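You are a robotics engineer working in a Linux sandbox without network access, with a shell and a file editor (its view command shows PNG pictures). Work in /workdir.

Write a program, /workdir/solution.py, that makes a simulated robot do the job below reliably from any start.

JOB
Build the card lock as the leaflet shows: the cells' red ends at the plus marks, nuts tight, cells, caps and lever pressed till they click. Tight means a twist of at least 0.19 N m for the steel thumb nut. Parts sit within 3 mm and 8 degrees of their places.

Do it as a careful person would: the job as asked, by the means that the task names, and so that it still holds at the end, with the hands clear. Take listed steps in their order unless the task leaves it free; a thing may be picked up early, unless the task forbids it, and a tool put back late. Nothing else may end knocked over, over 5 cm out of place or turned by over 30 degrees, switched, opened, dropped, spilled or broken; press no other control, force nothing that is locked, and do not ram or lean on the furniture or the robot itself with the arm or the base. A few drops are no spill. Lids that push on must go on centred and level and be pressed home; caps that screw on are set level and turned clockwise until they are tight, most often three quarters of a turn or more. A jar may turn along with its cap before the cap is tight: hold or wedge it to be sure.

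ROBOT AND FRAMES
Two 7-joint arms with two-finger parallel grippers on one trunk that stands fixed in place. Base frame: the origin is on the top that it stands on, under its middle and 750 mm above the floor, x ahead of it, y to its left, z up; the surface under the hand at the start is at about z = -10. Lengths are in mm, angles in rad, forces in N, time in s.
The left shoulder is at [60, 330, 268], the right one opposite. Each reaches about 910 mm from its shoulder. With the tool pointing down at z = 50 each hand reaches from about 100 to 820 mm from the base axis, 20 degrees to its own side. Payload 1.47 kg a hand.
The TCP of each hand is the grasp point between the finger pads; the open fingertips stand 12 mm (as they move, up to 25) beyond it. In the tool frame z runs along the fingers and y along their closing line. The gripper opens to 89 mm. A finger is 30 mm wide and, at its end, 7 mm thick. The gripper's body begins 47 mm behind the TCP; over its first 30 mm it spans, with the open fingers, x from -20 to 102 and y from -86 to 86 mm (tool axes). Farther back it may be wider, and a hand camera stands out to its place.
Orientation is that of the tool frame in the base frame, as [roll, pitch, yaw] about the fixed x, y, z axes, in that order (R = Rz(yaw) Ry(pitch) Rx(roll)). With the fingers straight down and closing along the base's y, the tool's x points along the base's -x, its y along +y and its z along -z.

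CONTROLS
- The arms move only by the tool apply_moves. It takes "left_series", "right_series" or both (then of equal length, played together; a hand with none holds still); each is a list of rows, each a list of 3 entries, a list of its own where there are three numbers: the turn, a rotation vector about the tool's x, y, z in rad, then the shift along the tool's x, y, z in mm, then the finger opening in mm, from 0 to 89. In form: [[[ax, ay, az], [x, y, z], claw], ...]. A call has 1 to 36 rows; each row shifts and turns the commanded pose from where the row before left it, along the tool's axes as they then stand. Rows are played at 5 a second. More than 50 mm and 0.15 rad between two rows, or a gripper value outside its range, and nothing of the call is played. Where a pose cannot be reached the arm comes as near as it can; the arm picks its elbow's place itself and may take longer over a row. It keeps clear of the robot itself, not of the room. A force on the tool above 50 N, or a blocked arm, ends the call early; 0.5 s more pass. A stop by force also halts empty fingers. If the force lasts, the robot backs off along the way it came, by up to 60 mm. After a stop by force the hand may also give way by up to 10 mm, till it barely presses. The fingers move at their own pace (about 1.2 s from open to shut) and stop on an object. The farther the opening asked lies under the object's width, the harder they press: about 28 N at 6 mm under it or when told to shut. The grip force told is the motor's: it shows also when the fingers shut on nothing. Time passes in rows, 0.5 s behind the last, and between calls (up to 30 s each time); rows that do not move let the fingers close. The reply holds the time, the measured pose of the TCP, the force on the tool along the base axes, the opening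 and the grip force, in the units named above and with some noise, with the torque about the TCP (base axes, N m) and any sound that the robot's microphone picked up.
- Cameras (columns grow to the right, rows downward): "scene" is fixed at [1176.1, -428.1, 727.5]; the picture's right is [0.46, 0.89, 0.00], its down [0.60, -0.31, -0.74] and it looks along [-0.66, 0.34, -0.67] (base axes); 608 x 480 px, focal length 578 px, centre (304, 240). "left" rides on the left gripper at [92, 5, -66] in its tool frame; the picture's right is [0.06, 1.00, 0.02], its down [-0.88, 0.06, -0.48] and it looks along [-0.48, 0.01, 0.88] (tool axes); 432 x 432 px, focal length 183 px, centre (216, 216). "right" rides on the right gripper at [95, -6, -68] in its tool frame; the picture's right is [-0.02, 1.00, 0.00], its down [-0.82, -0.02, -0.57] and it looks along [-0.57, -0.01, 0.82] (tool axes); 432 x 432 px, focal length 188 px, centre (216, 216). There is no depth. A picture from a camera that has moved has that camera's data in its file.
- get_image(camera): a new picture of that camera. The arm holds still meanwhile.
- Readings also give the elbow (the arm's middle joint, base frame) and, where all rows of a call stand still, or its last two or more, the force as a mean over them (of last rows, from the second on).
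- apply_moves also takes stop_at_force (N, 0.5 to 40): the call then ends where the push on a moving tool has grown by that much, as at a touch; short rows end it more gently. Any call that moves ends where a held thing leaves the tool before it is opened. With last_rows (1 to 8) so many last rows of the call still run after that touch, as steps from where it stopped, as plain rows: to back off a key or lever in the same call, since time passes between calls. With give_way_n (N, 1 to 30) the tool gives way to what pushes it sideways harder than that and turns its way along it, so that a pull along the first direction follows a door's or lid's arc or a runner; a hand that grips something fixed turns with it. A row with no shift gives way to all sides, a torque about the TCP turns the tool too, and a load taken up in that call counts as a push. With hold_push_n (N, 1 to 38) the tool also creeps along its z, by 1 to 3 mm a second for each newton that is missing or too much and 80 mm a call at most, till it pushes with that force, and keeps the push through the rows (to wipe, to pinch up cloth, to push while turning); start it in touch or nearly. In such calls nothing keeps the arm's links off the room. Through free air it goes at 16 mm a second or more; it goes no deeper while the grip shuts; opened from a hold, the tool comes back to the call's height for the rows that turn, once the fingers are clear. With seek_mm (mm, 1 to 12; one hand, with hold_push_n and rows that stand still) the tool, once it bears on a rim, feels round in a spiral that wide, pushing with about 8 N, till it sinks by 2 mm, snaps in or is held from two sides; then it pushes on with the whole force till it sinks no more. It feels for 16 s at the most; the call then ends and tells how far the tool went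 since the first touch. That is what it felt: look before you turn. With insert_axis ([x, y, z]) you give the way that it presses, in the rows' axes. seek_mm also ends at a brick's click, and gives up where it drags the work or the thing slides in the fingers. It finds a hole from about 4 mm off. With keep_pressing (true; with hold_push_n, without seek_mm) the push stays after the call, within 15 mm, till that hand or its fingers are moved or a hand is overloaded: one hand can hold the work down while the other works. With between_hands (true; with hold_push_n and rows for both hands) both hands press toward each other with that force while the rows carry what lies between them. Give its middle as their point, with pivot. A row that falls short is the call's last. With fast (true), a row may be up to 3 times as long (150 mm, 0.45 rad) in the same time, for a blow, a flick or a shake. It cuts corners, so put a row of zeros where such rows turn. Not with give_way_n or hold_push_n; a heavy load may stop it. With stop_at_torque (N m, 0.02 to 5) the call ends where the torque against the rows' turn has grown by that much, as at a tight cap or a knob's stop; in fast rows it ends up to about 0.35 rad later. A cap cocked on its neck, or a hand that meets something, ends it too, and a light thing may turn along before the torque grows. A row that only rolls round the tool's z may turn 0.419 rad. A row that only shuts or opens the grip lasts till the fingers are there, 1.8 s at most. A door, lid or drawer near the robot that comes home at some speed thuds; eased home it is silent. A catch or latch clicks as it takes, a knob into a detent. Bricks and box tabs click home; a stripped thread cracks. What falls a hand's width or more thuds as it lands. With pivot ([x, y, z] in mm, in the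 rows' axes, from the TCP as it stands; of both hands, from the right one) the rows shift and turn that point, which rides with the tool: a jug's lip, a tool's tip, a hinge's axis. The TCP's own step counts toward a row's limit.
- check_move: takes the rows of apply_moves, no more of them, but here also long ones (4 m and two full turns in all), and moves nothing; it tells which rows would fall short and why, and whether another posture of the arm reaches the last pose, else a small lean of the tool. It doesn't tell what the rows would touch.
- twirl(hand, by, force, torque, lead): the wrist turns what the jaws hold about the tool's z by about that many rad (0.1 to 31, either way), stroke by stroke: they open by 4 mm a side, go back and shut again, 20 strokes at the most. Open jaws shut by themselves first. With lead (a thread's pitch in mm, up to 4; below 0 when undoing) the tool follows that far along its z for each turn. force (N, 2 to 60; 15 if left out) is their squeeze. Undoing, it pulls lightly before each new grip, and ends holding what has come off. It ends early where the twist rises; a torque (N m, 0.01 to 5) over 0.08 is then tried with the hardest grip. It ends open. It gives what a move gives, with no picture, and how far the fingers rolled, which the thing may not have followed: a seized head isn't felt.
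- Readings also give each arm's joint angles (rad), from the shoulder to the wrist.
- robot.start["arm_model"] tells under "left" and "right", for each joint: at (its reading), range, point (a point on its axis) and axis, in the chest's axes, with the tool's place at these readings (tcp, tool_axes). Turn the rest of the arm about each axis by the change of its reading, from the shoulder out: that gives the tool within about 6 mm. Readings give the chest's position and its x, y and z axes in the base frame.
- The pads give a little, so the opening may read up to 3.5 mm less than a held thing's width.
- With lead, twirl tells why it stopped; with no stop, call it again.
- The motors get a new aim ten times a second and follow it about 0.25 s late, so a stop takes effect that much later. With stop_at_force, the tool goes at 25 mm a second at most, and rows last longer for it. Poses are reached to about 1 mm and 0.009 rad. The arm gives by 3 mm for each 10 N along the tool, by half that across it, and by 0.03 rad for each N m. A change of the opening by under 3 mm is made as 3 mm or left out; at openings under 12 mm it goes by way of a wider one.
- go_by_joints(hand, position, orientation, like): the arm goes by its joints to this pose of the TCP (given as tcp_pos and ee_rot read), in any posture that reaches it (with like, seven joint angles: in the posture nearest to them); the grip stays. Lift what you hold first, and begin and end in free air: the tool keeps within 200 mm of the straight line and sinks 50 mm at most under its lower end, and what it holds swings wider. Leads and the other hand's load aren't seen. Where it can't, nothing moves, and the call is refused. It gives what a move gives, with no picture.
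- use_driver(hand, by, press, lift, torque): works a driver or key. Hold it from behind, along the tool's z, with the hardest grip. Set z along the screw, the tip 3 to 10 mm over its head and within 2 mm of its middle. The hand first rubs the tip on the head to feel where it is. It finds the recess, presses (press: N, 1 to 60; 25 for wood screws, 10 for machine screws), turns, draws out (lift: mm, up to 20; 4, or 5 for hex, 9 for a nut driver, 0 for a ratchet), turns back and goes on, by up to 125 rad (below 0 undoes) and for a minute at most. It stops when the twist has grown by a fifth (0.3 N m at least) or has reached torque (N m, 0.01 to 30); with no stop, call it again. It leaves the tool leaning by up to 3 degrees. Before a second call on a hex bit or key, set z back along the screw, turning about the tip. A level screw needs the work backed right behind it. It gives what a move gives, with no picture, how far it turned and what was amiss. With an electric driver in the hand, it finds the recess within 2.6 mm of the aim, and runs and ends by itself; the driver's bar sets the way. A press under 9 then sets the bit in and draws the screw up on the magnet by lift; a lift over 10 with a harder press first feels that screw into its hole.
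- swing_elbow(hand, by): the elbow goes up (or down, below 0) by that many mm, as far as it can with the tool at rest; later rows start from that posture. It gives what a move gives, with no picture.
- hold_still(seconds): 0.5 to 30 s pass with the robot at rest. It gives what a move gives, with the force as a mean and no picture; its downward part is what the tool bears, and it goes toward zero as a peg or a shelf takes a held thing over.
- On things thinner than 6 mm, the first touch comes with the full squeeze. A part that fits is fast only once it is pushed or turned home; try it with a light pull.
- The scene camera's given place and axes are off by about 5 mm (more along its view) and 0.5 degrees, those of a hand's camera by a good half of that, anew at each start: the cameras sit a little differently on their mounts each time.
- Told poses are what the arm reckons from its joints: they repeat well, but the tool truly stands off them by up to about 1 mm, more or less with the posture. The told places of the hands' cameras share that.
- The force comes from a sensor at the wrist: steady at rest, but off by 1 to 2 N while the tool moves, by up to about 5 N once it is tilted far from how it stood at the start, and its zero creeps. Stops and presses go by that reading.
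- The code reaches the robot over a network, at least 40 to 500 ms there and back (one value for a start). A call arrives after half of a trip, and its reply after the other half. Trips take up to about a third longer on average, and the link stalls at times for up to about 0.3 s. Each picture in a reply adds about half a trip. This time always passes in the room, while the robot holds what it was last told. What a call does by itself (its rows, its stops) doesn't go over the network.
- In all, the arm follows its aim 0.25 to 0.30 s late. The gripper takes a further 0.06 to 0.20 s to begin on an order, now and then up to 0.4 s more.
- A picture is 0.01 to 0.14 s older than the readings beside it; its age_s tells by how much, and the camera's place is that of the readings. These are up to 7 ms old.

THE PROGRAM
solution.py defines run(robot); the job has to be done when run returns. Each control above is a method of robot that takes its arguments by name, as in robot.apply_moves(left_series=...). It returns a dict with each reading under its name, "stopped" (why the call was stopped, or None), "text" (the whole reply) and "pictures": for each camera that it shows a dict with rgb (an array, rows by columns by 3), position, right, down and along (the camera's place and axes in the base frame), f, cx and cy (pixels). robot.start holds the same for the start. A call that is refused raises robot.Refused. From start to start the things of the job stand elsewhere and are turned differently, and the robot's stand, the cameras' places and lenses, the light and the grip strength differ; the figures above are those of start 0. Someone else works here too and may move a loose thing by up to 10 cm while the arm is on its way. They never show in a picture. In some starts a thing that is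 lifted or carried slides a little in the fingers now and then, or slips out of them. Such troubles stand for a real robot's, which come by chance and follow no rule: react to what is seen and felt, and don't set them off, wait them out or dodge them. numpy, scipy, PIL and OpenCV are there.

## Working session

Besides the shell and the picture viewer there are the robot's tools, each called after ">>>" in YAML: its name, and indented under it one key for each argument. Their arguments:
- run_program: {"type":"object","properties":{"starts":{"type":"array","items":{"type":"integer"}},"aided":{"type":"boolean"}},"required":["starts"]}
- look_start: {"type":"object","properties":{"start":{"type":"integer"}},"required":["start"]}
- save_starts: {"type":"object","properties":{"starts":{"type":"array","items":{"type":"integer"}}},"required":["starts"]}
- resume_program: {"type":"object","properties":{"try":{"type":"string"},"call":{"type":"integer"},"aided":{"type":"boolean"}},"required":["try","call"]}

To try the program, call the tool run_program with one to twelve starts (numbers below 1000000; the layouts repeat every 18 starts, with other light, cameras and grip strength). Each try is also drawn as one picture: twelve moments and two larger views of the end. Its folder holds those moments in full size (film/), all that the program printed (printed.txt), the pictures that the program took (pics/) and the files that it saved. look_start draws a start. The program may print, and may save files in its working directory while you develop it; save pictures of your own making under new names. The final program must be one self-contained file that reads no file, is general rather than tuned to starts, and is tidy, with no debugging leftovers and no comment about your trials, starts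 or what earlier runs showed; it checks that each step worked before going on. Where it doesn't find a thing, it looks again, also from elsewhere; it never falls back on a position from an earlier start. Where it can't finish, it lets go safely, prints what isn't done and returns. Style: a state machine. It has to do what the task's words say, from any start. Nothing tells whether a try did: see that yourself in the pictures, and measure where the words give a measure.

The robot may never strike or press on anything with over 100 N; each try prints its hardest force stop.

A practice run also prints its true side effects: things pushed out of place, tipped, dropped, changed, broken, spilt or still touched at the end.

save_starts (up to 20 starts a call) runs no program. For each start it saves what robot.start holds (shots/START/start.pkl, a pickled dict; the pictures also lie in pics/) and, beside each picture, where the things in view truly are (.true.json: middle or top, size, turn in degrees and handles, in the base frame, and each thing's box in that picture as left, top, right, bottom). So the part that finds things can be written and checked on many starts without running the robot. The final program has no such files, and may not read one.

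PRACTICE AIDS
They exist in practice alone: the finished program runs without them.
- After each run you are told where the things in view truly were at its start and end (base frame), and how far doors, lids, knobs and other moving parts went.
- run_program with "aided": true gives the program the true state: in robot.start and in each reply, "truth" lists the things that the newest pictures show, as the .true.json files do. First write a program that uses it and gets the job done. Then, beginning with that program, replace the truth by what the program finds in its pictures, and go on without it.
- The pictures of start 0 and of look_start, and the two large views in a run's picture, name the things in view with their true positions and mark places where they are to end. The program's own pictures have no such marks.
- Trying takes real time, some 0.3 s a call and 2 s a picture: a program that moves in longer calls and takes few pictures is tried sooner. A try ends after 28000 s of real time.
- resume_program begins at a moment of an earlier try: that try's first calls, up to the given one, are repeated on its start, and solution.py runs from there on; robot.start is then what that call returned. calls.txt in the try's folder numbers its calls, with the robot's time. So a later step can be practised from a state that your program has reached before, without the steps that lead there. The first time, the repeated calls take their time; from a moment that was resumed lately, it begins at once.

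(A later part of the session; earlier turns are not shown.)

```bash
cd /workdir && cat src/e_arm.py dev/tail.py show.sh dev/moves.py; ls runs | tail -20
```

```text
# ---------------------------------------------------------------------------
# The arms
# ---------------------------------------------------------------------------

WIDE_OPEN = 89.0
MOST_ROWS, ROW_SHIFT, ROW_TURN = 36, 45.0, 0.14
DOWNWARD = turn(np.pi * Y)


class Setback(Exception):
    """A step did not come off."""


class Rig:
    """The robot, its newest readings, and how many clicks it has heard."""

    def __init__(self, robot):
        self.robot = robot
        self.reply = robot.start
        self.clicks = 0
        self.arms = [Arm(self, side) for side in ("left", "right")]

    def call(self, control, **arguments):
        self.reply = getattr(self.robot, control)(**arguments)
        self.clicks += any(sound in str(self.reply.get("heard")) for sound in ("snap", "click"))
        return self.reply

    def other(self, arm):
        return self.arms[1 - self.arms.index(arm)]


def rows_needed(start, goal, step=ROW_SHIFT):
    change = inverse(start) @ goal
    return max(length(change[:3, 3]) / step, length(rotvec(change)) / ROW_TURN)


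class Chain:
    """An arm's joints. The upper arm is never rolled, which keeps the elbow on top."""

    def __init__(self, start, side):
        model = start["arm_model"][side]
        chest = frame(*start["chest axes"], start["chest position"])
        self.rest, self.limits = np.array(model["at"]), np.array(model["range"])
        self.points = place(chest, model["point"])
        self.axes = unit(np.array(model["axis"]) @ chest[:3, :3].T)
        tool = chest @ frame(*model["tool_axes"], model["tcp"])
        self.tool = shift(tool[:3, 3]) @ turn(rotvec(tool))
        self.shoulder = self.points[0]

    def forward(self, angles):
        """The tool's pose, and a point and the axis of each joint."""
        pose, points, axes = np.eye(4), [], []
        for point, axis, angle in zip(self.points, self.axes, angles - self.rest):
            points.append(pose[:3, :3] @ point + pose[:3, 3])
            axes.append(pose[:3, :3] @ axis)
            step = turn(axis * angle)
            step[:3, 3] = point - step[:3, :3] @ point
            pose = pose @ step
        return pose @ self.tool, np.array(points), np.array(axes)

    def sweep(self, first, last):
        """The tool's poses, about a row apart, as the joints swing evenly from one posture to another."""
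        rough = [self.forward(angles)[0] for angles in np.linspace(first, last, 13)]
        rows = np.cumsum([0] + [rows_needed(*pair) + 1e-6 for pair in itertools.pairwise(rough)])
        shares = np.interp(np.linspace(0, rows[-1], int(1.1 * rows[-1]) + 2), rows, np.linspace(0, 1, len(rows)))
        return [self.forward(first + share * (last - first))[0] for share in shares]

    def solve(self, goal, margin=0.06):
        """The joint angles that reach a pose, or None."""
        wrist = place(goal @ inverse(self.tool), self.points[6]) - self.shoulder
        angles = np.array([np.arctan2(wrist[1], wrist[0]) * self.axes[0, 2], 0, 0, 2, 0, 1.2, 0])
        tool, _, axes = self.forward(angles)
        angles[6] = rotvec(goal @ inverse(tool)) @ axes[6]
        for _ in range(30):
            tool, points, axes = self.forward(angles)
            error = np.r_[(goal[:3, 3] - tool[:3, 3]) / 300, rotvec(goal @ inverse(tool))]
            if np.abs(error).max() < 3e-4:
                angles[6] = (angles[6] + np.pi) % (2 * np.pi) - np.pi
                inside = (angles > self.limits[:, 0] + margin) & (angles < self.limits[:, 1] - margin)
                return angles if inside.all() else None
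            rates = np.c_[np.cross(axes, tool[:3, 3] - points) / 300, axes].T
            rates[:, 2] = 0
            step = rates.T @ np.linalg.solve(rates @ rates.T + 1e-4 * np.eye(6), error)
            angles = angles + step * min(1, 0.5 / np.abs(step).max())
        return None


class Arm:
    """One arm with its gripper and camera.

    Its pose and its aim are where the told pose and the command truly lie. Its hold is the pose of
    its load in the tool's frame.
    """

    def __init__(self, rig, side):
        self.rig, self.side = rig, side
        self.chain = Chain(rig.robot.start, side)
        self.command = self.told
        self.opening = min(WIDE_OPEN, max(0.0, self.width))
        self.camera = Camera(rig.robot.start["pictures"][side], self.told)
        self.parked = False
        self.load = self.hold = None

    def reading(self, name):
        return np.array(self.rig.reply[f"{self.side}_{name}"], float)

    @property
    def told(self):
        return shift(self.reading("tcp_pos")) @ turn(Rotation.from_euler("xyz", self.reading("ee_rot")).as_rotvec())

    @property
    def joints(self):
        return self.chain.forward(self.reading("joint angles"))[1:]

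    @property
    def pose(self):
        return bend(self.joints, self.camera.offsets) @ self.told

    @property
    def aim(self):
        return bend(self.joints, self.camera.offsets) @ self.command

    @aim.setter
    def aim(self, pose):
        self.command = inverse(bend(self.joints, self.camera.offsets)) @ pose

    @property
    def width(self):
        return float(self.reading("grip_width"))

    @property
    def twisted(self):
        """Whether the upper arm has rolled far from the postures that the chain plans with."""
        return abs(self.reading("joint angles")[2]) > 1

    def view(self, reply):
        return View(reply["pictures"][self.side], self.camera, self.width, self.joints)

    def look(self):
        return self.view(self.rig.robot.get_image(camera=self.side))

    def rows(self, way, step=ROW_SHIFT):
        """The rows that lead from the aim straight to each pose of a way in turn."""
        rows = []
        for start, goal in itertools.pairwise((self.aim, *way)):
            change, count = inverse(start) @ goal, int(rows_needed(start, goal, step)) + 1
            twist = rotvec(change) / count
            rows += [[twist.tolist(), (change[:3, 3] @ turn(twist * n)[:3, :3] / count).tolist(), self.opening]
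                     for n in range(count)]
        return rows

    def still(self, count):
        return [[[0, 0, 0], [0, 0, 0], self.opening]] * count

    def play(self, rows, **options):
        """Plays rows; tells why they were stopped, if they were."""
        for first in range(0, len(rows), MOST_ROWS):
            series = {f"{self.side}_series": rows[first:first + MOST_ROWS]}
            reply = self.rig.call("apply_moves", **series, **options)
            if reply["stopped"] or "a touch" in reply["text"]:
                break
        return self.rig.reply["stopped"]

    def reaches(self, *way):
        numbers = np.linspace(0, len(way) - 2, min(len(way), MOST_ROWS) - 1).round().astype(int)
        poses = [self.aim, *[way[n] for n in numbers], way[-1]]
        changes = [inverse(start) @ goal for start, goal in itertools.pairwise(poses)]
        rows = [[rotvec(change).tolist(), change[:3, 3].tolist(), self.opening] for change in changes]
        return "fall short" not in self.rig.robot.check_move(**{f"{self.side}_series": rows})["text"]

    def follow(self, *way, step=ROW_SHIFT):
        """Goes through poses in free air. Where the tool ends up tells a little about where it was aimed."""
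        rows, self.aim = self.rows(way, step), way[-1]
        stopped = self.play(rows + self.still(1))
        miss = inverse(self.command) @ self.told
        missed(self, miss)
        if stopped or length(miss[:3, 3]) > 12:
            self.command = self.told
            raise Setback(f"the {self.side} hand did not arrive: {stopped or 'it fell short'}")
        trust = 0.2 + 0.8 * ramp(length(miss[:3, 3]), 1, 4)
        self.command = self.command @ shift(trust * miss[:3, 3]) @ turn(trust * rotvec(miss))

    def feel(self, way, force, step=1.5, lean=False):
        """Shifts by a vector, or till the tool touches something, on which it may lean by one more row.

        Tells how much of the way is left.
        """
        goal = shift(way) @ self.aim
        rows, self.aim = self.rows([goal], step), goal
        stopped = self.play(rows, stop_at_force=force, **({"last_rows": 1} if lean else {}))
        left = (goal - self.pose)[:3, 3] @ unit(way)
        leans = "a touch" in self.rig.reply["text"]
        if stopped or leans:
            self.aim = shift((leans * step - left) * unit(way)) @ self.aim
        return left

    def roll_to(self, goal):
        """Rolls briskly about the fingers to a pose that lies close by."""
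        roll = rotvec(inverse(self.aim) @ goal)[2]
        self.aim = self.aim @ turn(roll * Z)
        self.play([[[0, 0, roll / 4], [0, 0, 0], self.opening]] * 4 + self.rows([goal]))
        self.aim = goal

    def back_off(self, distance=30.0):
        """Draws the tool back along its fingers after a call that has moved the aim by itself."""
        self.play([[[0, 0, 0], [0, 0, -distance / 3], self.opening]] * 3 + self.still(1))
        self.aim = self.pose

    def grip(self, opening):
        opening = float(np.clip(opening, 0, WIDE_OPEN))
        if abs(opening - self.opening) > 1:
            self.opening = opening
            self.play(self.still(1))

    def raise_elbow(self):
        """Swings the elbow back to the top if it has strayed."""
        if abs(np.sin(self.reading("joint angles")[1:3]).prod()) > 0.25:
            with contextlib.suppress(self.rig.robot.Refused):
                self.rig.call("swing_elbow", hand=self.side, by=200)

    def jump(self, goal, angles):
        """Goes to a pose by the joints, in the posture nearest to some angles."""
        orientation = Rotation.from_matrix(goal[:3, :3]).as_euler("xyz")
        self.rig.call("go_by_joints", hand=self.side, position=goal[:3, 3].tolist(),
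                      orientation=orientation.tolist(), like=angles.tolist())
        self.aim = self.pose




# ---- dev tail
import pickle,time,traceback,base64,zlib
np.set_printoptions(precision=2,suppress=True,linewidth=200)
NAMES={'lock cell':'cell','reader circuit':'circuit','clutch motor':'motor','spring cassette':'cassette','square spindle':'spindle','bronze lock cover':'cover','steel thumb nut':'nut','round reader cap':'cap','green signal lens':'lens','door lever':'lever','lock chassis':'chassis'}
G=dict(built=[],calls=0,truth=[],views=[],states=[],t0=time.process_time(),pic=0,w0=time.time())
Rating.__repr__=lambda r:f'<m{r.merit:.2f} e{r.edges:.2f} p{r.paints:.2f} s{r.share:.2f}>'
LOG=[]
def out(*a): LOG.append(' '.join(str(x) for x in a))
_print=print
def print(*a,**k): out(*a); _print(f"[{G['calls']}]",str(' '.join(str(x) for x in a))[:150],flush=True)
def log(*a): out('   ',*[f'{x:.2f}' if isinstance(x,(float,np.floating)) else x for x in a])
def missed(arm,miss):
    G.setdefault('miss',[]).append(np.r_[miss[:3,3],rotvec(miss)])
    if length(miss[:3,3])>2 or length(rotvec(miss))>.025: log('MISS',G['calls'],miss[:3,3],rotvec(miss)*57.3)
def drift(arm):
    q=arm.chain.solve(arm.pose,0); r=arm.reading('joint angles'); G.setdefault('drift',[]).append((G['calls'],r,q))
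def held(job,view,kept,slid,m):
    a,p=job.arm,job.part; o=[]
    for T in (kept,slid):
        h=inverse(view.tool)@T; o+=[(place(h,p.shape.middle)-place(a.hold,p.shape.middle)).round(1),(rotvec(h@inverse(a.hold))*57.3).round(1)]
    T=[t for t in G['truth'] if NAMES.get(t['name'])==p.kind]
    if T: o+=['err',((p.middle-min((t['centre'] for t in T),key=lambda c:length(c-p.middle)))@view.tool[:3,:3]).round(1)]
    log('hold' if p.pose is kept else 'SLID',f'v{view.n}',np.array(m),*o)
def PRESS(): return {}
def heard(job):
    return ' ; '.join(l for l in job.rig.reply['text'].split('\n') if l and not l.startswith(('left_','right_','chest','time_s','left joints','right joints','truth'))).replace(': the force on the tool changed by as much as was asked; the commanded pose now lies on the row\'s line, as far along as the tool got','')[:400]
def note(job,tag,p):
    T=[t for t in G['truth'] if NAMES.get(t['name'])==p.kind]; o=''
    if T:
        t=min(T,key=lambda t:length(t['centre']-p.middle)); o=f"err {(p.middle-t['centre']).round(1)} tilt {t['tilt']} yaw {t['yaw']}"
    log(tag,p.kind,p.middle.round(1),'z',p.pose[:3,2],p.rating,o)
def freeze(job,name):
    b=job.bench; g=job.grasp
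    return dict(name=name,call=G['calls'],nview=len(G['views']),left=len(job.steps),pose=b.pose,scale=b.scale,lock=b.lock.pose,built=[(LEAFLET.index(s),p) for s,p in b.built.items()],
        parts=[(p.kind,p.pose,p.rating and (p.rating.edges,p.rating.paints,p.rating.share),0,p is job.part) for p in b.parts],
        arms=[(a.camera.fix,a.camera.offsets,a.camera.casts[:20],a.parked,a.command,a.opening) for a in job.rig.arms])
def enter(job,state):
    out(f"[{G['calls']} t{job.rig.reply['time_s']:.0f} cpu{time.process_time()-G['t0']:.0f} v{len(G['views'])}]",state.__name__,job.steps[0].kind if job.steps else '')
    G['state']=state.__name__
    if job.bench: G['states'].append(freeze(job,state.__name__))
    if STOP and STOP(job,state.__name__): raise KeyboardInterrupt
class Proxy:
    def __init__(s,r): s.r=r; s.start=r.start; s.Refused=r.Refused
    def __getattr__(s,n):
        def f(**k):
            G['calls']+=1
            if time.time()-G['w0']>WALL or G['calls']>4000: print('WATCHDOG'); raise KeyboardInterrupt
            try: r=getattr(s.r,n)(**k)
            except s.Refused as e: log('refused',n,str(e)[:80]); raise
            if n=='check_move' and 'fall short' in r['text']: log('SHORT',G['calls'],r['text'][:150])
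            if r.get('truth'): G['truth']=r['truth']
            for a in (G['job'].rig.arms if 'job' in G and r.get('truth') and 'left_tcp_pos' in r else ()):
                if a.load:
                    P=shift(r[a.side+'_tcp_pos'])@turn(Rotation.from_euler('xyz',r[a.side+'_ee_rot']).as_rotvec())
                    T=[place(inverse(P),t['centre']) for t in r['truth'] if NAMES.get(t['name'])==a.load.kind]
                    if T:
                        c=min(T,key=length); l=G.get('inhand')
                        if l and l[0] is a.load and length(c-l[1])>1.8: log('TRUE-SLIDE',G['calls'],n,l[1].round(1),'->',c.round(1),r[a.side+'_grip_width'])
                        G['inhand']=(a.load,c)
            for t in (r.get('truth') or []) if 'job' in G else ():
                k=NAMES.get(t['name'],t['name']); x=np.r_[t['centre'],t['tilt']]; l=G.setdefault('seen',{}).get(k); j=G['job']
                if k in('cell','nut'): continue
                if j.part and j.part.kind==k and j.part in j.bench.parts and G.get('state') not in('locate','choose_grasp','survey'): G['seen'].pop(k,None); continue
                if l is None or np.abs(l-x).max()>2.5:
                    if l is not None: log('TRUE-MOVE',G['calls'],n,k,l,'->',x)
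                    G['seen'][k]=x
            if 'heard' in r['text']: log('SOUND',G['calls'],n,r.get('heard'))
            return r
        return f
_init=View.__init__
def _vi(s,picture,camera,opening,joints):
    _init(s,picture,camera,opening,joints); s.n=len(G['views'])
    G['views'].append(dict({k:v for k,v in picture.items() if k!='rgb'},png=cv2.imencode('.jpg',np.asarray(picture['rgb'],np.uint8),[1,98,cv2.IMWRITE_JPEG_SAMPLING_FACTOR,cv2.IMWRITE_JPEG_SAMPLING_FACTOR_444])[1],mount=camera.mount,opening=opening,joints=joints,call=G['calls'],truth=G['truth']))
View.__init__=_vi
WALL=7000; STOP=None
def thaw(b,st):
    b.lock.pose=st['lock']; cur=None
    b.built={LEAFLET[n]:T for n,T in st['built']}; b.reshape()
    for k,T,r,_,c in st['parts']:
        b.parts.append(Part(k,b.shapes[k],T,r and Rating(*r)))
        if c: cur=b.parts[-1]
    return cur
RESUME=None
def run(robot):
    p=Proxy(robot); state=None
    if RESUME:
        start,st=pickle.loads(zlib.decompress(base64.b64decode(RESUME)))
        for c in start['pictures'].values(): c['rgb']=np.full((432,432,3),128,np.uint8)
        p.start=start; job=Job(p); job.rig.reply=robot.start; job.set_up(st['pose'],st['scale']); job.calibrated=True; G['calls']=st['call']
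        job.part=thaw(job.bench,st)
        for a,x in zip(job.rig.arms,st['arms']): a.camera.fix,a.camera.offsets,a.camera.casts,a.parked,a.command,a.opening=x
        state=getattr(job,st['name'])
    else: job=Job(p)
    G['job']=job
    try: job.run(state)
    except KeyboardInterrupt: pass
    except Exception: out(traceback.format_exc()); _print(traceback.format_exc()[-500:])
    start={k:v for k,v in p.start.items() if k not in('pictures','text','truth')}
    start['pictures']={c:{k:v for k,v in d.items() if k!='rgb'} for c,d in p.start['pictures'].items()}
    if job.bench: G['states'].append(freeze(job,'end'))
    pickle.dump(dict(start=start,views=G['views'],states=G['states'],miss=G.get('miss'),drift=G.get('drift')),open('log.pkl','wb'))
    print('END left',len(job.steps),'t',job.rig.reply['time_s'])
    open('log.txt','w').write('\n'.join(LOG)+'\n')
#!/bin/bash
# show.sh RUN FROM_REGEX TO_REGEX [GREP]
f=runs/$1/log.txt; [ -f $f ] || f=runs/$1/printed.txt
awk "/$2/{f=1} /$3/{if(f)exit} f" $f | grep -E "${4:-.}" | sed -E 's/stopped in row [0-9]+ \((left|right) hand\)/stop/; s/the (left|right) tool went since the first touch//; s/; the commanded pose.*//; s/it sank and bears again, or is held from two sides/SANK/' | tr -s ' ' | sed 's/\[ /[/g; s/ \]/]/g' | cut -c1-250
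# moves.py RUN [names...] : when things truly moved
import pickle,sys,numpy as np
d=pickle.load(open(f'/workdir/runs/{sys.argv[1]}/log.pkl','rb')); last={}
for i,v in enumerate(d['views']):
    for t in v['truth']:
        if any(n in t['name'] for n in sys.argv[2:]):
            x=np.r_[t['centre'],t['yaw'],t['tilt']]
            if t['name'] not in last or np.abs(last[t['name']]-x).max()>1.5: print('v',i,t['name'],x); last[t['name']]=x
017_start6
017_start8
017_start9
018_start6
019_start9
020_start13
021_start13
022_start17
022_start6
022_start8
022_start9
023_start8
024_start0
024_start1
024_start11
024_start13
024_start2
024_start3
024_start4
024_start5
```

```bash
cd /workdir && export OMP_NUM_THREADS=1; ./show.sh 024_start2 'locate lever' 'XXXX' | grep -v -E '^ *(track|piece)' | head -120
```

```text
[881 t1624 cpu152 v152] locate lever
 SHORT 890 right hand would fall short: row 29, 30, 31, 32, 33, 34, 35, 36 (row 29: the arm would meet the robot's body; short by 2.0 mm and 0.07 rad; another po
 SHORT 891 right hand would fall short: row 31, 32, 33, 34, 35, 36 (row 31: joint 1, 7 at its end (1 is at the shoulder); short by 2.0 mm and 0.07 rad; another p
 SHORT 892 right hand would fall short: row 24, 25, 26, 27, 28, 29, 30, 31, 32, 33, 34, 35, 36 (row 24: joint 3, 7 at its end (1 is at the shoulder); short by 7.
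 close 20 lever [208.5 -352.6 18.9] z [-0.9 0.41 -0.11] <m0.34 e0.33 p0.95 s1.01> err [22.5 -10.6 1.9] tilt 90 yaw -114.0
 close 130 lever [208.3 -353. 19.] z [-0.9 0.41 -0.13] <m0.34 e0.33 p0.95 s1.01> err [22.3 -11. 2.] tilt 90 yaw -114.0
 close 80 lever [208.5 -352.8 17.1] z [-0.92 0.4 0.02] <m0.35 e0.35 p0.94 s0.96> err [22.5 -10.8 0.1] tilt 90 yaw -114.0
Setback: the lever is not where it was seen.
[902 t1656 cpu161 v155] recover lever
[903 t1665 cpu161 v155] survey lever
 course blocked [2 3 4 5] 6
 course blocked [9 10 11] 15
[962 t1726 cpu164 v171] take_stock lever
 found lever [186. -342.4 16.6] z [0.91 -0.41 0.03] <m0.51 e0.51 p0.87 s0.99> err [-0. -0.4 -0.4] tilt 90 yaw -114.0
[962 t1726 cpu183 v171] locate lever
 course blocked [1 2 3] 4
 SHORT 972 right hand would fall short: row 4 (row 4: the arm would meet the robot's body; short by 15.0 mm and 0.052 rad; no clear posture reaches the last pose
 SHORT 973 right hand would fall short: row 13 (row 13: the arm would meet the robot's body; short by 16.0 mm and 0.0 rad; no clear posture reaches the last pose
 close 20 lever [185.9 -342.3 17.1] z [0.91 -0.41 0.01] <m0.52 e0.52 p0.94 s0.98> err [-0.1 -0.3 0.1] tilt 90 yaw -114.0
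[981 t1767 cpu186 v174] judge lever
[981 t1767 cpu186 v174] choose_grasp lever
 grasp True right 7.62 tilt 0.79/0.79 [4.95 -0. 2.96] 23 18 8
 course blocked [0 1 2 3 4 5 6 7 8] 13
[985 t1776 cpu188 v174] pick lever
 pregrasp [0.21 -0.09 0.02] <m0.48 e0.52 p0.96 s0.80>
 left 0.80 width -0.33 28.3 [-0.1 1.6 0.7]
 hold v175 [0.51 0.62] [-0.3 -0.2 0.2] [-0.1 0.1 0.] [-1.1 -0.4 0.7] [-0.4 2.9 0.] err [0.1 -0.8 -0.3]
[991 t1784 cpu188 v176] carry lever
 hold v176 [0.45 0.53] [-0.1 -0.2 0.1] [0.2 0.1 0.5] [-0.6 -0.4 0.5] [-0.1 0.9 0.3] err [-0.6 -0.8 0.8]
[995 t1790 cpu189 v177] insert lever
 hold v177 [0.36 0.52] [0.4 0.4 -0.2] [-0.2 -0.3 -0.5] [-0.8 0.1 0.7] [-0.6 1. -0.3] err [-0.4 0.2 0.5]
 land [0. 0. 0.] -> [-0.28 0.2 9.64] [0.1 -0.08 0.] [-1.1 3.2 2.]
 TRUE-SLIDE 1000 apply_moves [-16.6 47.1 16.3] -> [-9.6 50.5 23.9] 31.80
 TRUE-MOVE 1000 apply_moves spindle [408. -204. 69. 0.] -> [407. -203. 69. 4.]
 TRUE-MOVE 1001 apply_moves cassette [407. -204. 51. 0.] -> [407. -204. 54. 8.]
 TRUE-MOVE 1001 apply_moves spindle [407. -203. 69. 4.] -> [403. -203. 71. 13.]
[1001 t1800 cpu190 v178] fasten lever
[1001 t1800 cpu190 v178] press lever
 touch [0.58 0.42 1.56] [-0.5 0.6 1.]
 push 14 [3.18 0.73 -3.43] [0.27 -0.43 0.16] [0.8 0.1 13.] 
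 TRUE-MOVE 1008 apply_moves cassette [407. -204. 54. 8.] -> [407. -203. 53. 5.]
 TRUE-MOVE 1008 apply_moves spindle [403. -203. 71. 13.] -> [404. -203. 69. 10.]
 push 22 [6.38 1.03 -3.93] [0.47 -0.82 0.22] [2.7 -1.8 21.5] 
 TRUE-MOVE 1009 apply_moves spindle [404. -203. 69. 10.] -> [405. -203. 69. 7.]
 push 30 [10.98 1.64 -4.83] [0.62 -1.44 0.1] [6.5 -2.7 29.3] 
 TRUE-MOVE 1010 apply_moves cassette [407. -203. 53. 5.] -> [406. -204. 52. 2.]
 push 38 [14.28 0.35 -6.32] [0.51 -1.62 -0.13] [8.6 -7.2 37.] 
 TRUE-MOVE 1011 apply_moves cassette [406. -204. 52. 2.] -> [406. -203. 54. 9.]
 TRUE-MOVE 1011 apply_moves spindle [405. -203. 69. 7.] -> [403. -202. 70. 13.]
[1011 t1822 cpu190 v178] inspect lever
 seat1 lever [359.2 -203.1 101.1] z [0.05 0.03 1.] <m0.20 e0.22 p0.64 s0.99> err [7.2 1.9 21.1] tilt 19 yaw -86.0
[1019 t1830 cpu190 v180] locate lever
 close 20 lever [358.4 -207. 99.7] z [0.12 -0.15 0.98] <m0.06 e0.11 p0.54 s0.90> err [6.4 -2. 19.7] tilt 19 yaw -86.0
 close 130 lever [213.5 -229.9 34.1] z [-0.18 0.08 0.98] <m0.08 e0.09 p0.74 s0.84> err [-138.5 -24.9 -45.9] tilt 19 yaw -86.0
 close 80 lever [351. -197.5 115.1] z [0.13 -0.09 0.99] <m0.06 e0.12 p0.51 s0.96> err [-1. 7.5 35.1] tilt 19 yaw -86.0
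Setback: the lever is not where it was seen.
[1030 t1854 cpu199 v183] recover lever
[1031 t1864 cpu199 v183] survey lever
 TRUE-MOVE 1033 apply_moves lever [352. -205. 80. 19.] -> [352. -199. 80. 18.]
 TRUE-MOVE 1062 apply_moves cassette [406. -203. 54. 9.] -> [427. -204. 54. 9.]
 TRUE-MOVE 1062 apply_moves spindle [403. -202. 70. 13.] -> [424. -203. 69. 12.]
 TRUE-MOVE 1062 apply_moves motor [405. -168. 54. 0.] -> [422. -167. 54. 0.]
 TRUE-MOVE 1062 apply_moves circuit [402. -126. 55. 0.] -> [415. -126. 55. 0.]
 TRUE-MOVE 1062 apply_moves cover [401. -107. 55. 0.] -> [413. -107. 55. 0.]
 TRUE-MOVE 1062 apply_moves cap [402. -127. 74. 0.] -> [416. -127. 74. 0.]
 TRUE-MOVE 1062 apply_moves lens [400. -87. 74. 0.] -> [410. -88. 74. 0.]
 TRUE-MOVE 1062 apply_moves lever [352. -199. 80. 18.] -> [372. -198. 81. 17.]
 TRUE-MOVE 1062 apply_moves chassis [401. -107. 49. 0.] -> [413. -107. 49. 0.]
 TRUE-MOVE 1066 apply_moves cassette [427. -204. 54. 9.] -> [428. -204. 51. 0.]
 TRUE-MOVE 1066 apply_moves spindle [424. -203. 69. 12.] -> [428. -204. 69. 0.]
 TRUE-MOVE 1066 apply_moves lever [372. -198. 81. 17.] -> [390. -176. 91. 4.]
 MISS 1066 [-2.48 0.05 -1.66] [0.28 0.39 -1.12]
 TRUE-MOVE 1070 apply_moves cassette [428. -204. 51. 0.] -> [456. -211. 52. 1.]
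 TRUE-MOVE 1070 apply_moves spindle [428. -204. 69. 0.] -> [455. -211. 69. 2.]
 TRUE-MOVE 1070 apply_moves motor [422. -167. 54. 0.] -> [448. -175. 54. 0.]
 TRUE-MOVE 1070 apply_moves circuit [415. -126. 55. 0.] -> [440. -134. 55. 0.]
 TRUE-MOVE 1070 apply_moves cover [413. -107. 55. 0.] -> [437. -115. 55. 0.]
 TRUE-MOVE 1070 apply_moves cap [416. -127. 74. 0.] -> [440. -134. 74. 0.]
 TRUE-MOVE 1070 apply_moves lens [410. -88. 74. 0.] -> [433. -96. 74. 0.]
 TRUE-MOVE 1070 apply_moves lever [390. -176. 91. 4.] -> [409. -197. 88. 8.]
 TRUE-MOVE 1070 apply_moves card lock board [357. -109. 19. 0.] -> [381. -119. 19. 0.]
 TRUE-MOVE 1070 apply_moves chassis [413. -107. 49. 0.] -> [437. -115. 49. 0.]
 MISS 1070 [-1.8 1.78 1.17] [0.36 -0.34 0.05]
 TRUE-MOVE 1074 apply_moves cassette [456. -211. 52. 1.] -> [519. -210. 51. 0.]
 TRUE-MOVE 1074 apply_moves spindle [455. -211. 69. 2.] -> [519. -210. 69. 0.]
 TRUE-MOVE 1074 apply_moves motor [448. -175. 54. 0.] -> [506. -176. 54. 0.]
 TRUE-MOVE 1074 apply_moves circuit [440. -134. 55. 0.] -> [493. -136. 55. 0.]
 TRUE-MOVE 1074 apply_moves cover [437. -115. 55. 0.] -> [487. -119. 55. 0.]
 TRUE-MOVE 1074 apply_moves cap [440. -134. 74. 0.] -> [493. -137. 74. 0.]
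 TRUE-MOVE 1074 apply_moves lens [433. -96. 74. 0.] -> [480. -100. 74. 0.]
 TRUE-MOVE 1074 apply_moves lever [409. -197. 88. 8.] -> [483. -241. 92. 2.]
 TRUE-MOVE 1074 apply_moves chassis [437. -115. 49. 0.] -> [487. -118. 49. 0.]
 TRUE-MOVE 1074 apply_moves card lock board [381. -119. 19. 0.] -> [430. -130. 19. 0.]
 MISS 1074 [-5.28 1.89 0.76] [0.29 -0.45 0.46]
 TRUE-MOVE 1075 apply_moves cassette [519. -210. 51. 0.] -> [525. -208. 51. 0.]
 TRUE-MOVE 1075 apply_moves spindle [519. -210. 69. 0.] -> [525. -208. 69. 3.]
 TRUE-MOVE 1075 apply_moves motor [506. -176. 54. 0.] -> [511. -174. 54. 0.]
 TRUE-MOVE 1075 apply_moves circuit [493. -136. 55. 0.] -> [497. -135. 55. 0.]
 TRUE-MOVE 1075 apply_moves cover [487. -119. 55. 0.] -> [490. -117. 55. 0.]
 TRUE-MOVE 1075 apply_moves cap [493. -137. 74. 0.] -> [497. -136. 74. 0.]
 TRUE-MOVE 1075 apply_moves lens [480. -100. 74. 0.] -> [483. -99. 74. 0.]
 TRUE-MOVE 1075 apply_moves lever [483. -241. 92. 2.] -> [487. -238. 89. 6.]
 TRUE-MOVE 1075 apply_moves chassis [487. -118. 49. 0.] -> [490. -117. 49. 0.]
 MISS 1078 [2.96 -0.27 -0.72] [-0.54 0.33 0.46]
 TRUE-MOVE 1111 apply_moves card lock leaflet [656. -34. 132. 0.] -> [684. -24. 132. 0.]
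[1131 t1964 cpu212 v209] take_stock lever
[1131 t1964 cpu237 v209] locate lever
 course blocked [10 11 12] 22
 close 20 lever [478.7 -214.7 34.] z [-0.01 0.01 -1.] <m0.06 e0.14 p0.44 s1.06> err [-7.3 24.3 -54.] tilt 8 yaw -52.0
 close 130 lever [469.2 -218.2 30.1] z [0. 0.03 -1.] <m0.09 e0.14 p0.54 s0.89> err [-16.8 20.8 -57.9] tilt 8 yaw -52.0
 close 80 lever [455.6 -120.9 71.3] z [-0.14 -0.2 0.97] <m0.08 e0.15 p0.49 s0.86> err [-30.4 118.1 -16.7] tilt 8 yaw -52.0
Setback: the lever is not where it was seen.
[1148 t2016 cpu245 v212] recover lever
[1149 t2025 cpu245 v212] survey lever
 TRUE-MOVE 1177 apply_moves lever [487. -238. 89. 6.] -> [492. -245. 88. 8.]
 TRUE-MOVE 1180 apply_moves lever [492. -245. 88. 8.] -> [488. -242. 88. 8.]
 course blocked [2 3 4 5] 6
 course blocked [9 10 11] 15
[1225 t2097 cpu280 v234] take_stock lever
[1225 t2097 cpu300 v234] locate lever
```

```bash
cd /workdir && export OMP_NUM_THREADS=1; python dev/moves.py 024_start2 lever chassis board; grep -n "found lever" runs/024_start2/log.txt | head -3
```

```text
v 2 door lever [ 187. -342.   17. -116.   90.]
v 2 lock chassis [ 401. -107.   49.  -87.    0.]
v 2 card lock board [ 357. -109.   19.  -87.    0.]
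v 132 door lever [ 186. -342.   17. -114.   90.]
v 175 door lever [ 186. -341.   37. -113.   90.]
v 176 door lever [ 361. -206.  139.  -87.    1.]
v 177 door lever [ 361. -206.  122.  -87.    1.]
v 178 door lever [ 352. -205.   80.  -86.   19.]
v 183 door lever [ 352. -199.   80.  -94.   18.]
v 191 door lever [ 372. -198.   81.  -95.   17.]
v 191 lock chassis [ 413. -107.   49.  -82.    0.]
v 192 door lever [ 391. -177.   90. -127.    4.]
v 192 card lock board [ 359. -110.   19.  -87.    0.]
v 192 lock chassis [ 415. -108.   49.  -82.    0.]
v 193 door lever [ 409. -196.   88. -109.    8.]
v 193 card lock board [ 381. -119.   19.  -84.    0.]
v 193 lock chassis [ 437. -115.   49.  -79.    0.]
v 194 door lever [ 487. -238.   89.  -53.    6.]
v 194 card lock board [ 430. -130.   19.  -77.    0.]
v 194 lock chassis [ 490. -117.   49.  -69.    0.]
v 195 door lever [ 486. -239.   88.  -52.    8.]
v 219 door lever [ 487. -240.   88.  -50.    8.]
v 220 door lever [ 492. -245.   88.  -43.    8.]
v 221 door lever [ 488. -242.   88.  -48.    8.]
v 252 door lever [ 367. -290.   22.    2.   90.]
v 252 card lock board [ 435. -128.   19.  -77.    0.]
v 252 lock chassis [ 494. -117.   49.  -70.    0.]
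v 264 door lever [ 367. -290.   41.    3.   90.]
v 265 door lever [ 482. -225.  142.  -69.    0.]
v 266 door lever [ 481. -224.  121.  -70.    1.]
v 267 door lever [ 473. -224.   80.  -74.   18.]
v 273 door lever [ 473. -224.  100.  -74.   19.]
v 274 door lever [ 480. -211.  144.  111.   94.]
v 275 door lever [ 480. -211.  135.  110.   94.]
v 276 door lever [ 464. -202.   54.   -3.   86.]
21:    found lever [ 209.1 -353.6   21.6] z [-0.83  0.44 -0.35] <m0.33 e0.31 p0.91 s1.04> err [ 22.1 -11.6   4.6] tilt 90 yaw -116.0
424:    found lever [ 186.  -342.4   16.6] z [ 0.91 -0.41  0.03] <m0.51 e0.51 p0.87 s0.99> err [-0.  -0.4 -0.4] tilt 90 yaw -114.0
```

```bash
cd /workdir && for r in 022_start6 022_start9 022_start17 024_start1 024_start5 024_start11; do echo == $r; ./show.sh $r 'locate lever' 'XXXX' | grep -E 'grasp (True|False)|land|push|TRUE|touch|SEAT|Setback|SOUND' | cut -c1-150; done
```

```text
== 022_start6
 grasp False left 0.96 tilt 0.04/0.00 [-8. 0. 5.73] 23 18 8
 grasp True right 6.48 tilt 0.44/1.27 [1.35 -30.74 35.16] 18 10 8
 land [0. 0. 0.] -> [0.1 0.73 1.15] [0.03 0.12 0.28] [-2. -0.7 3.5]
 TRUE-SLIDE 937 apply_moves [-12.5 12.7 38.5] -> [-14.8 18.4 40.9] 25.20
 TRUE-MOVE 937 apply_moves spindle [372. -106. 60. 0.] -> [371. -105. 60. 3.]
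 touch [0.81 0.98 3.5] [-0.3 0. 0.8]
 push 14 [4.51 1.19 1.19] [0.4 -0.57 -0.11] [1.8 -2.1 13.8] 
 TRUE-MOVE 945 apply_moves spindle [371. -105. 60. 3.] -> [372. -106. 60. 0.]
 SOUND 945 apply_moves snap
 push 22 [6.51 -0.51 0.09] [0.25 -0.33 -0.22] [0.4 -8.1 22.4] heard: snap
 SEAT lever [-0.85 -0.2 0.42] 0.78 <m0.50 e0.50 p0.94 s0.92> True
== 022_start9
 grasp True right 6.17 tilt 0.57/1.15 [-0.36 -36.63 34.09] 17 18 8
 land [0. 0. 0.] -> [-0.58 0.35 1.96] [0.12 -0.51 -0.11] [-1.9 -0.9 2.3]
 TRUE-SLIDE 985 apply_moves [6.1 -10.5 35.5] -> [7.9 -16.5 38.3] 25.20
 TRUE-MOVE 985 apply_moves spindle [383. -55. 66. 0.] -> [384. -55. 66. 4.]
 touch [0.79 0.47 3.31] [-0.3 0.1 1.4]
 SOUND 993 apply_moves snap
 push 14 [5.48 -0.33 0.71] [-0.08 -0.84 -0.42] [5.2 -4.2 11.5] heard: snap
 TRUE-MOVE 994 apply_moves spindle [384. -55. 66. 4.] -> [385. -55. 66. 1.]
 SEAT lever [-0.57 -0.78 0.11] 0.88 <m0.42 e0.43 p0.83 s0.93> True
== 022_start17
 grasp True left 0.25 tilt 0.02/0.00 [0. 0. 28.96] 23 18 8
 land [0. 0. 0.] -> [-0.08 -0.52 0.62] [-0.08 0.18 -0.02] [0.1 0.9 1.7]
 TRUE-SLIDE 931 apply_moves [46.4 -0.1 32.1] -> [48.2 -2.3 35.4] 31.30
 touch [0.56 -0.59 2.79] [0.3 0.9 2.1]
 SOUND 938 apply_moves snap
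 push 14 [5.66 -0.79 0.19] [-0.37 -0.35 0.01] [4.6 3.6 13.5] heard: snap
 SEAT lever [-0.04 0.12 -0.71] 1.43 <m0.42 e0.44 p0.89 s0.84> True
== 024_start1
 grasp True right 6.96 tilt 0.39/1.27 [1.35 -31.38 35.87] 18 10 8
 land [0. 0. 0.] -> [-1.17 -0.84 2.59] [0.16 0.33 0.2] [-2.4 -2.7 3.7]
 TRUE-SLIDE 969 apply_moves [-14.4 11.8 36.4] -> [-17.4 19.4 36.7] 25.50
 TRUE-MOVE 969 apply_moves spindle [407. -59. 70. 0.] -> [406. -60. 70. 4.]
 touch [0.7 0.11 3.75] [0.8 0.1 1.7]
 push 14 [5.21 0.8 1.75] [0.66 -0.49 -0.1] [3.9 -0.8 13.6] 
 push 22 [5.51 2.1 1.15] [0.54 -0.66 -0.11] [1.6 -1.6 21.6] 
 SOUND 978 apply_moves snap
 push 30 [6.62 0.7 0.35] [0.66 -0.38 -0.11] [0.5 -5.5 29.9] heard: snap
 SEAT lever [1.17 -1.61 -0.29] 4.64 <m0.37 e0.42 p0.87 s0.70> True
== 024_start5
 grasp True right 7.03 tilt 0.44/1.27 [0.9 -29.43 33.39] 17 6 8
 land [0. 0. 0.] -> [-0.39 1.12 1.56] [0.46 -0.36 0.22] [2.3 -0.2 2.5]
 TRUE-SLIDE 887 apply_moves [-12.1 11.3 35.2] -> [-13.3 14.3 36.9] 24.50
 touch [-0.06 0.84 3.54] [0.9 0.1 1.6]
 push 14 [2.94 2.04 1.64] [0.63 -0.59 -0.2] [3.2 -1.2 13.1] 
 SOUND 895 apply_moves snap
 push 22 [5.24 0.44 0.44] [0.63 -0.31 -0.26] [2.7 -6.3 22.3] heard: snap
 SEAT lever [-0.58 0.09 0.14] 1.13 <m0.46 e0.49 p0.71 s0.88> True
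== 024_start11
 grasp True left 5.57 tilt 0.41/1.29 [-2.07 -24.73 34.3] 18 18 8
 land [0. 0. 0.] -> [0.07 0.69 3.44] [0.02 -0.34 -0.11] [1.6 0.4 -1.]
 TRUE-SLIDE 889 apply_moves [20.5 -11.6 14.5] -> [21.2 -17.5 14.5] 25.70
 touch [0.14 -1.05 4.47] [0.6 0. 1.9]
 SOUND 896 apply_moves snap
 push 14 [4.04 -0.66 1.77] [-0.38 -0.12 0.14] [3.6 2.9 14.1] heard: snap
 SEAT lever [0.28 1.01 -0.15] 0.75 <m0.23 e0.28 p0.58 s0.84> True
```

```bash
cd /workdir && ./show.sh 024_start0 'locate lever' 'XXXX' | grep -v -E '^ *(track|piece|course|SHORT)' | cut -c1-170 | head -100
```

```text
[848 t1674 cpu152 v150] locate lever
 MISS 851 [-2.05 -0.78 -1.22] [-0.01 0.01 -0.05]
 MISS 854 [0.77 -2.19 -2.58] [0.31 0.14 0.08]
 MISS 861 [-0.89 -1.6 2.24] [0.32 0.03 -0.21]
 close 20 lever [861.6 -78.6 12.5] z [-0.82 -0.56 -0.03] <m0.57 e0.57 p0.82 s0.98> err [-0.4 1.4 -0.5] tilt 90 yaw -55.0
[872 t1722 cpu155 v153] judge lever
[872 t1722 cpu155 v153] choose_grasp lever
 [294.47 18.63 13.94] [6.04 6.04 5.28 5.3 5.34 5.45 5.35 5.31 5.29 5.3 6.06 6.04 inf inf inf inf inf inf inf inf inf inf inf inf]
 grasp False right 4.71 tilt 0.66/0.66 [1.24 0. 0.56] 24 18 8
[875 t1734 cpu161 v153] pick lever
 pregrasp [0.74 -0.03 0.29] <m0.54 e0.55 p0.79 s0.94>
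 left 0.05 width 0.08 28.4 [-0.7 -0.7 0.4]
 hold v154 [0.55 0.65] [0. 0.2 -0.] [-0.3 0.5 0.4] [0.7 -0. 1.3] [-0.2 6.7 0.4] err [-1.1 1. 0.7]
[881 t1743 cpu161 v155] set_down lever
 hold v155 [0.64 0.65] [-0. -0.2 -0.1] [-0.2 0.4 0.2] [0.7 -0.3 0.8] [-0.2 5.1 -0.1] err [-0.8 0.3 0.4]
 TRUE-SLIDE 889 apply_moves [18.8 -47.8 13.4] -> [19.6 -47. 15.2] 31.90
 MISS 890 [-1.04 -1.68 -1.05] [-0.18 0.07 -0.25]
[890 t1763 cpu161 v156] locate lever
 close 20 lever [316.3 -28.2 13.3] z [-0.57 0.82 -0.01] <m0.52 e0.53 p0.85 s0.94> err [0.3 0.8 0.3] tilt 90 yaw -145.0
[901 t1781 cpu164 v159] judge lever
[901 t1781 cpu164 v159] choose_grasp lever
 [294.47 18.63 13.94] [6.04 6.04 5.28 5.3 5.34 5.45 5.35 5.31 5.29 5.3 6.06 6.04 inf inf inf inf inf inf inf inf inf inf inf inf]
 grasp False right 4.46 tilt 0.78/0.79 [1.06 0. 9.72] 24 18 8
[905 t1793 cpu169 v159] pick lever
 pregrasp [0.44 -0.3 -0.01] <m0.54 e0.53 p0.81 s1.05>
 left 0.57 width 0.08 27.9 [-0.8 -0.7 0.9]
 hold v160 [0.55 0.59] [0.1 0. 0.1] [-0.3 0.3 -0.3] [-0.7 0.2 1.2] [-0.4 2.7 -0.4] err [0.5 0.5 0.1]
[911 t1802 cpu169 v161] set_down lever
 hold v161 [0.43 0.52] [-0.2 0. 0.1] [0.3 -0.3 -0.1] [-1.1 -0.3 1.4] [-0.4 -1.1 -0.] err [-0.1 -0.2 -0.2]
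[918 t1816 cpu170 v162] locate lever
 close 20 lever [315.2 -28. 24.3] z [-0. -0.01 -1.] <m0.51 e0.50 p0.70 s1.06> err [0.2 0. 0.3] tilt 179 yaw 1.0
[930 t1830 cpu172 v165] judge lever
[930 t1830 cpu172 v165] choose_grasp lever
 [294.47 18.63 13.94] [6.04 6.04 5.28 5.3 5.34 5.45 5.35 5.31 5.29 5.3 6.06 6.04 inf inf inf inf inf inf inf inf inf inf inf inf]
 grasp False left 4.74 tilt 0.62/0.94 [-0.59 0. 9.97] 24 18 8
[939 t1854 cpu177 v165] pick lever
 pregrasp [0.34 -0.35 0.19] <m0.42 e0.43 p0.64 s1.05>
 left -1.60 width 0.08 27.9 [0.3 -0.3 0.4]
 hold v166 [0.51 0.53] [-0. -0.1 0.2] [0.3 0.1 0.] [-1.4 -0.1 1.8] [-0.3 3.8 -0.2] err [-0.7 -0.5 -0.2]
[945 t1862 cpu178 v167] set_down lever
 hold v167 [0.5 0.57] [0.2 0. 0.] [-0. -0. -0.2] [-0.9 -0. 0.6] [0.4 4.7 -0.4] err [-0.3 0.2 -0.7]
 TRUE-SLIDE 952 apply_moves [7.5 46.9 34.5] -> [5.3 45.9 34.3] 31.60
 MISS 953 [-0.44 1.6 -1.37] [-0.03 0.2 -0.01]
[953 t1877 cpu178 v168] locate lever
 close 20 lever [318.4 -26.8 14.1] z [-1. 0. -0.01] <m0.38 e0.40 p0.71 s0.85> err [-0.6 0.2 1.1] tilt 90 yaw -91.0
[966 t1890 cpu180 v171] judge lever
[966 t1890 cpu180 v171] choose_grasp lever
 grasp True left 5.36 tilt 0.63/0.94 [-1.65 0. 0.85] 24 18 8
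[969 t1897 cpu181 v171] pick lever
 pregrasp [-0.24 0.04 -0.01] <m0.29 e0.32 p0.62 s0.94>
 left 0.08 width 0.08 27.9 [0.4 -0.5 0.]
 SLID v172 [0.25 0.46] [0.1 0.4 -0.1] [0.3 -0.3 0.2] [0.7 0.1 3.5] [1.7 7.2 -0.6] err [0.3 -0.2 1.4]
[975 t1906 cpu182 v173] carry lever
 hold v173 [0.47 0.52] [0.3 -0.4 -0.] [-0.2 -0.1 -0.1] [1. -0.7 -0.] [0.1 2.4 0.1] err [0.6 -1.6 2.1]
[979 t1913 cpu182 v174] insert lever
 hold v174 [0.5 0.55] [0. -0. -0.] [-0. 0. 0.] [0.6 -0.2 0.2] [0.1 2.4 0.2] err [1.2 -0.6 1.6]
 land [0. 0. 0.] -> [0.1 0.16 24.76] [0.01 -0.17 0.22] [0.5 -0.1 2.1]
 land [-0.4 -0.54 0.2] -> [-0.7 -0.54 24.56] [0.01 -0.17 0.22] [0.6 -0.5 2.2]
 land [0.51 -0.59 0.06] -> [0.2 -0.52 24.56] [0.09 -0.17 0.19] [0.9 0. 2.6]
 land [-0.74 0.49 -0.12] -> [-0.7 0.16 24.66] [0.01 -0.17 0.22] [0.4 0.3 2.6]
 land [0.79 0.58 -0.24] -> [0.83 0.38 24.38] [0.09 -0.23 -0.27] [0.7 -0.5 2.5]
 land [-0.32 1.2 0.15] -> [0.23 0.98 24.51] [0.1 -0.51 0.19] [0.6 -0.3 2.4]
 land [-0.89 0.99 0.1] -> [0.03 1.28 24.71] [0.1 -0.51 0.19] [0.4 -0.3 2.6]
 land [1.04 -0.65 0.] -> [1.16 -0.73 24.43] [0.02 -0.34 0.22] [0.5 -0.1 2.4]
 land [-1.13 0.8 0.34] -> [-1.43 0.66 24.74] [0.02 -0.34 0.22] [0.9 -0.6 2.5]
 land [-0.29 -1.23 0.24] -> [-0.14 -0.84 24.83] [0.02 -0.34 0.22] [0.7 -0.6 2.1]
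 land [-1.53 -0.53 -0.1] -> [-1.27 -1.02 24.38] [0.09 -0.23 -0.27] [0.4 0.2 2.3]
 land [-0.75 1.3 -0.16] -> [-0.67 0.78 24.48] [0.09 -0.23 -0.27] [0.6 -0.7 2.3]
 land [1.43 0.82 -0.07] -> [1.9 0.39 7.44] [0.21 -0.11 -0.31] [-0.3 -0.4 2.8]
 TRUE-SLIDE 1008 apply_moves [19. 46.8 15.9] -> [7.5 50.3 26.] 31.60
 TRUE-MOVE 1008 apply_moves spindle [667. 50. 60. 0.] -> [668. 49. 60. 7.]
 TRUE-MOVE 1009 apply_moves cassette [667. 50. 42. 0.] -> [667. 50. 44. 6.]
 TRUE-MOVE 1009 apply_moves spindle [668. 49. 60. 7.] -> [667. 47. 63. 12.]
[1009 t1970 cpu183 v175] fasten lever
[1009 t1970 cpu183 v175] press lever
 touch [-0.18 0.24 3.26] [0.1 -0.6 0.9]
 push 14 [2.42 0.24 2.66] [-0.21 -0.87 -0.01] [-0.8 1.4 13.3] 
 push 22 [3.62 -0.77 2.86] [-0.49 -1.06 0.1] [-3.6 2.7 22.8] 
 push 30 [5.02 -1.47 2.95] [-0.7 -1.42 0.09] [-4.2 4.6 29.6] 
 TRUE-MOVE 1019 apply_moves spindle [667. 47. 63. 12.] -> [669. 46. 64. 15.]
 push 38 [7.32 -1.47 2.75] [-0.9 -1.89 0.09] [-5.3 5.6 38.7] 
 TRUE-MOVE 1020 apply_moves spindle [669. 46. 64. 15.] -> [667. 46. 64. 12.]
[1020 t1994 cpu183 v175] inspect lever
 MISS 1022 [-0.91 0.06 2.95] [0.11 -0.29 -0.06]
 seat1 lever [670.1 0.8 86.8] z [0.03 0.02 1.] <m0.27 e0.27 p0.74 s0.99> err [0.1 4.8 14.8] tilt 17 yaw 3.0
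 SEAT lever [-0.31 -3.78 2.8] 1.82 <m0.27 e0.27 p0.74 s0.99> False
[1029 t2003 cpu183 v177] choose_grasp lever
 grasp True left 0.57 tilt 0.03/0.00 [0. 0. 29.9] 24 18 8
[1032 t2007 cpu184 v177] pick lever
 pregrasp [-0.31 -0.11 0.01] <m0.26 e0.26 p0.79 s0.99>
 left 0.30 width 0.08 27.7 [0. -0.4 0.9]
 TRUE-SLIDE 1037 apply_moves [7.5 50.3 26.] -> [-50.7 0.4 47.2] 23.60
 TRUE-MOVE 1037 apply_moves cassette [667. 50. 44. 6.] -> [666. 51. 42. 0.]
 TRUE-MOVE 1037 apply_moves spindle [667. 46. 64. 12.] -> [666. 51. 60. 0.]
 SLID v178 [0.23 0.53] [-0.2 -0.2 -0.1] [-0. 0.2 -0.2] [-0.6 0.2 11.2] [0.6 18.4 -0.4] err [4.2 0.2 -3.5]
[1038 t2016 cpu184 v179] carry lever
 hold v179 [0.39 0.42] [-0.2 0.1 0.1] [0. 0.3 0.] [-1.7 -0. 1.5] [-0. -0.2 -0.] err [4.4 0.2 -3.6]
[1042 t2019 cpu184 v180] insert lever
 hold v180 [0.34 0.37] [0.1 0. 0.1] [-0. -0.2 0.] [-1. -0. 1.2] [-0.5 -0.4 0.1] err [3.9 0. -2.9]
 land [0. 0. 0.] -> [0.05 -0.45 27.32] [-0.08 0.19 0.05] [-0.1 -0.3 2.9]
```

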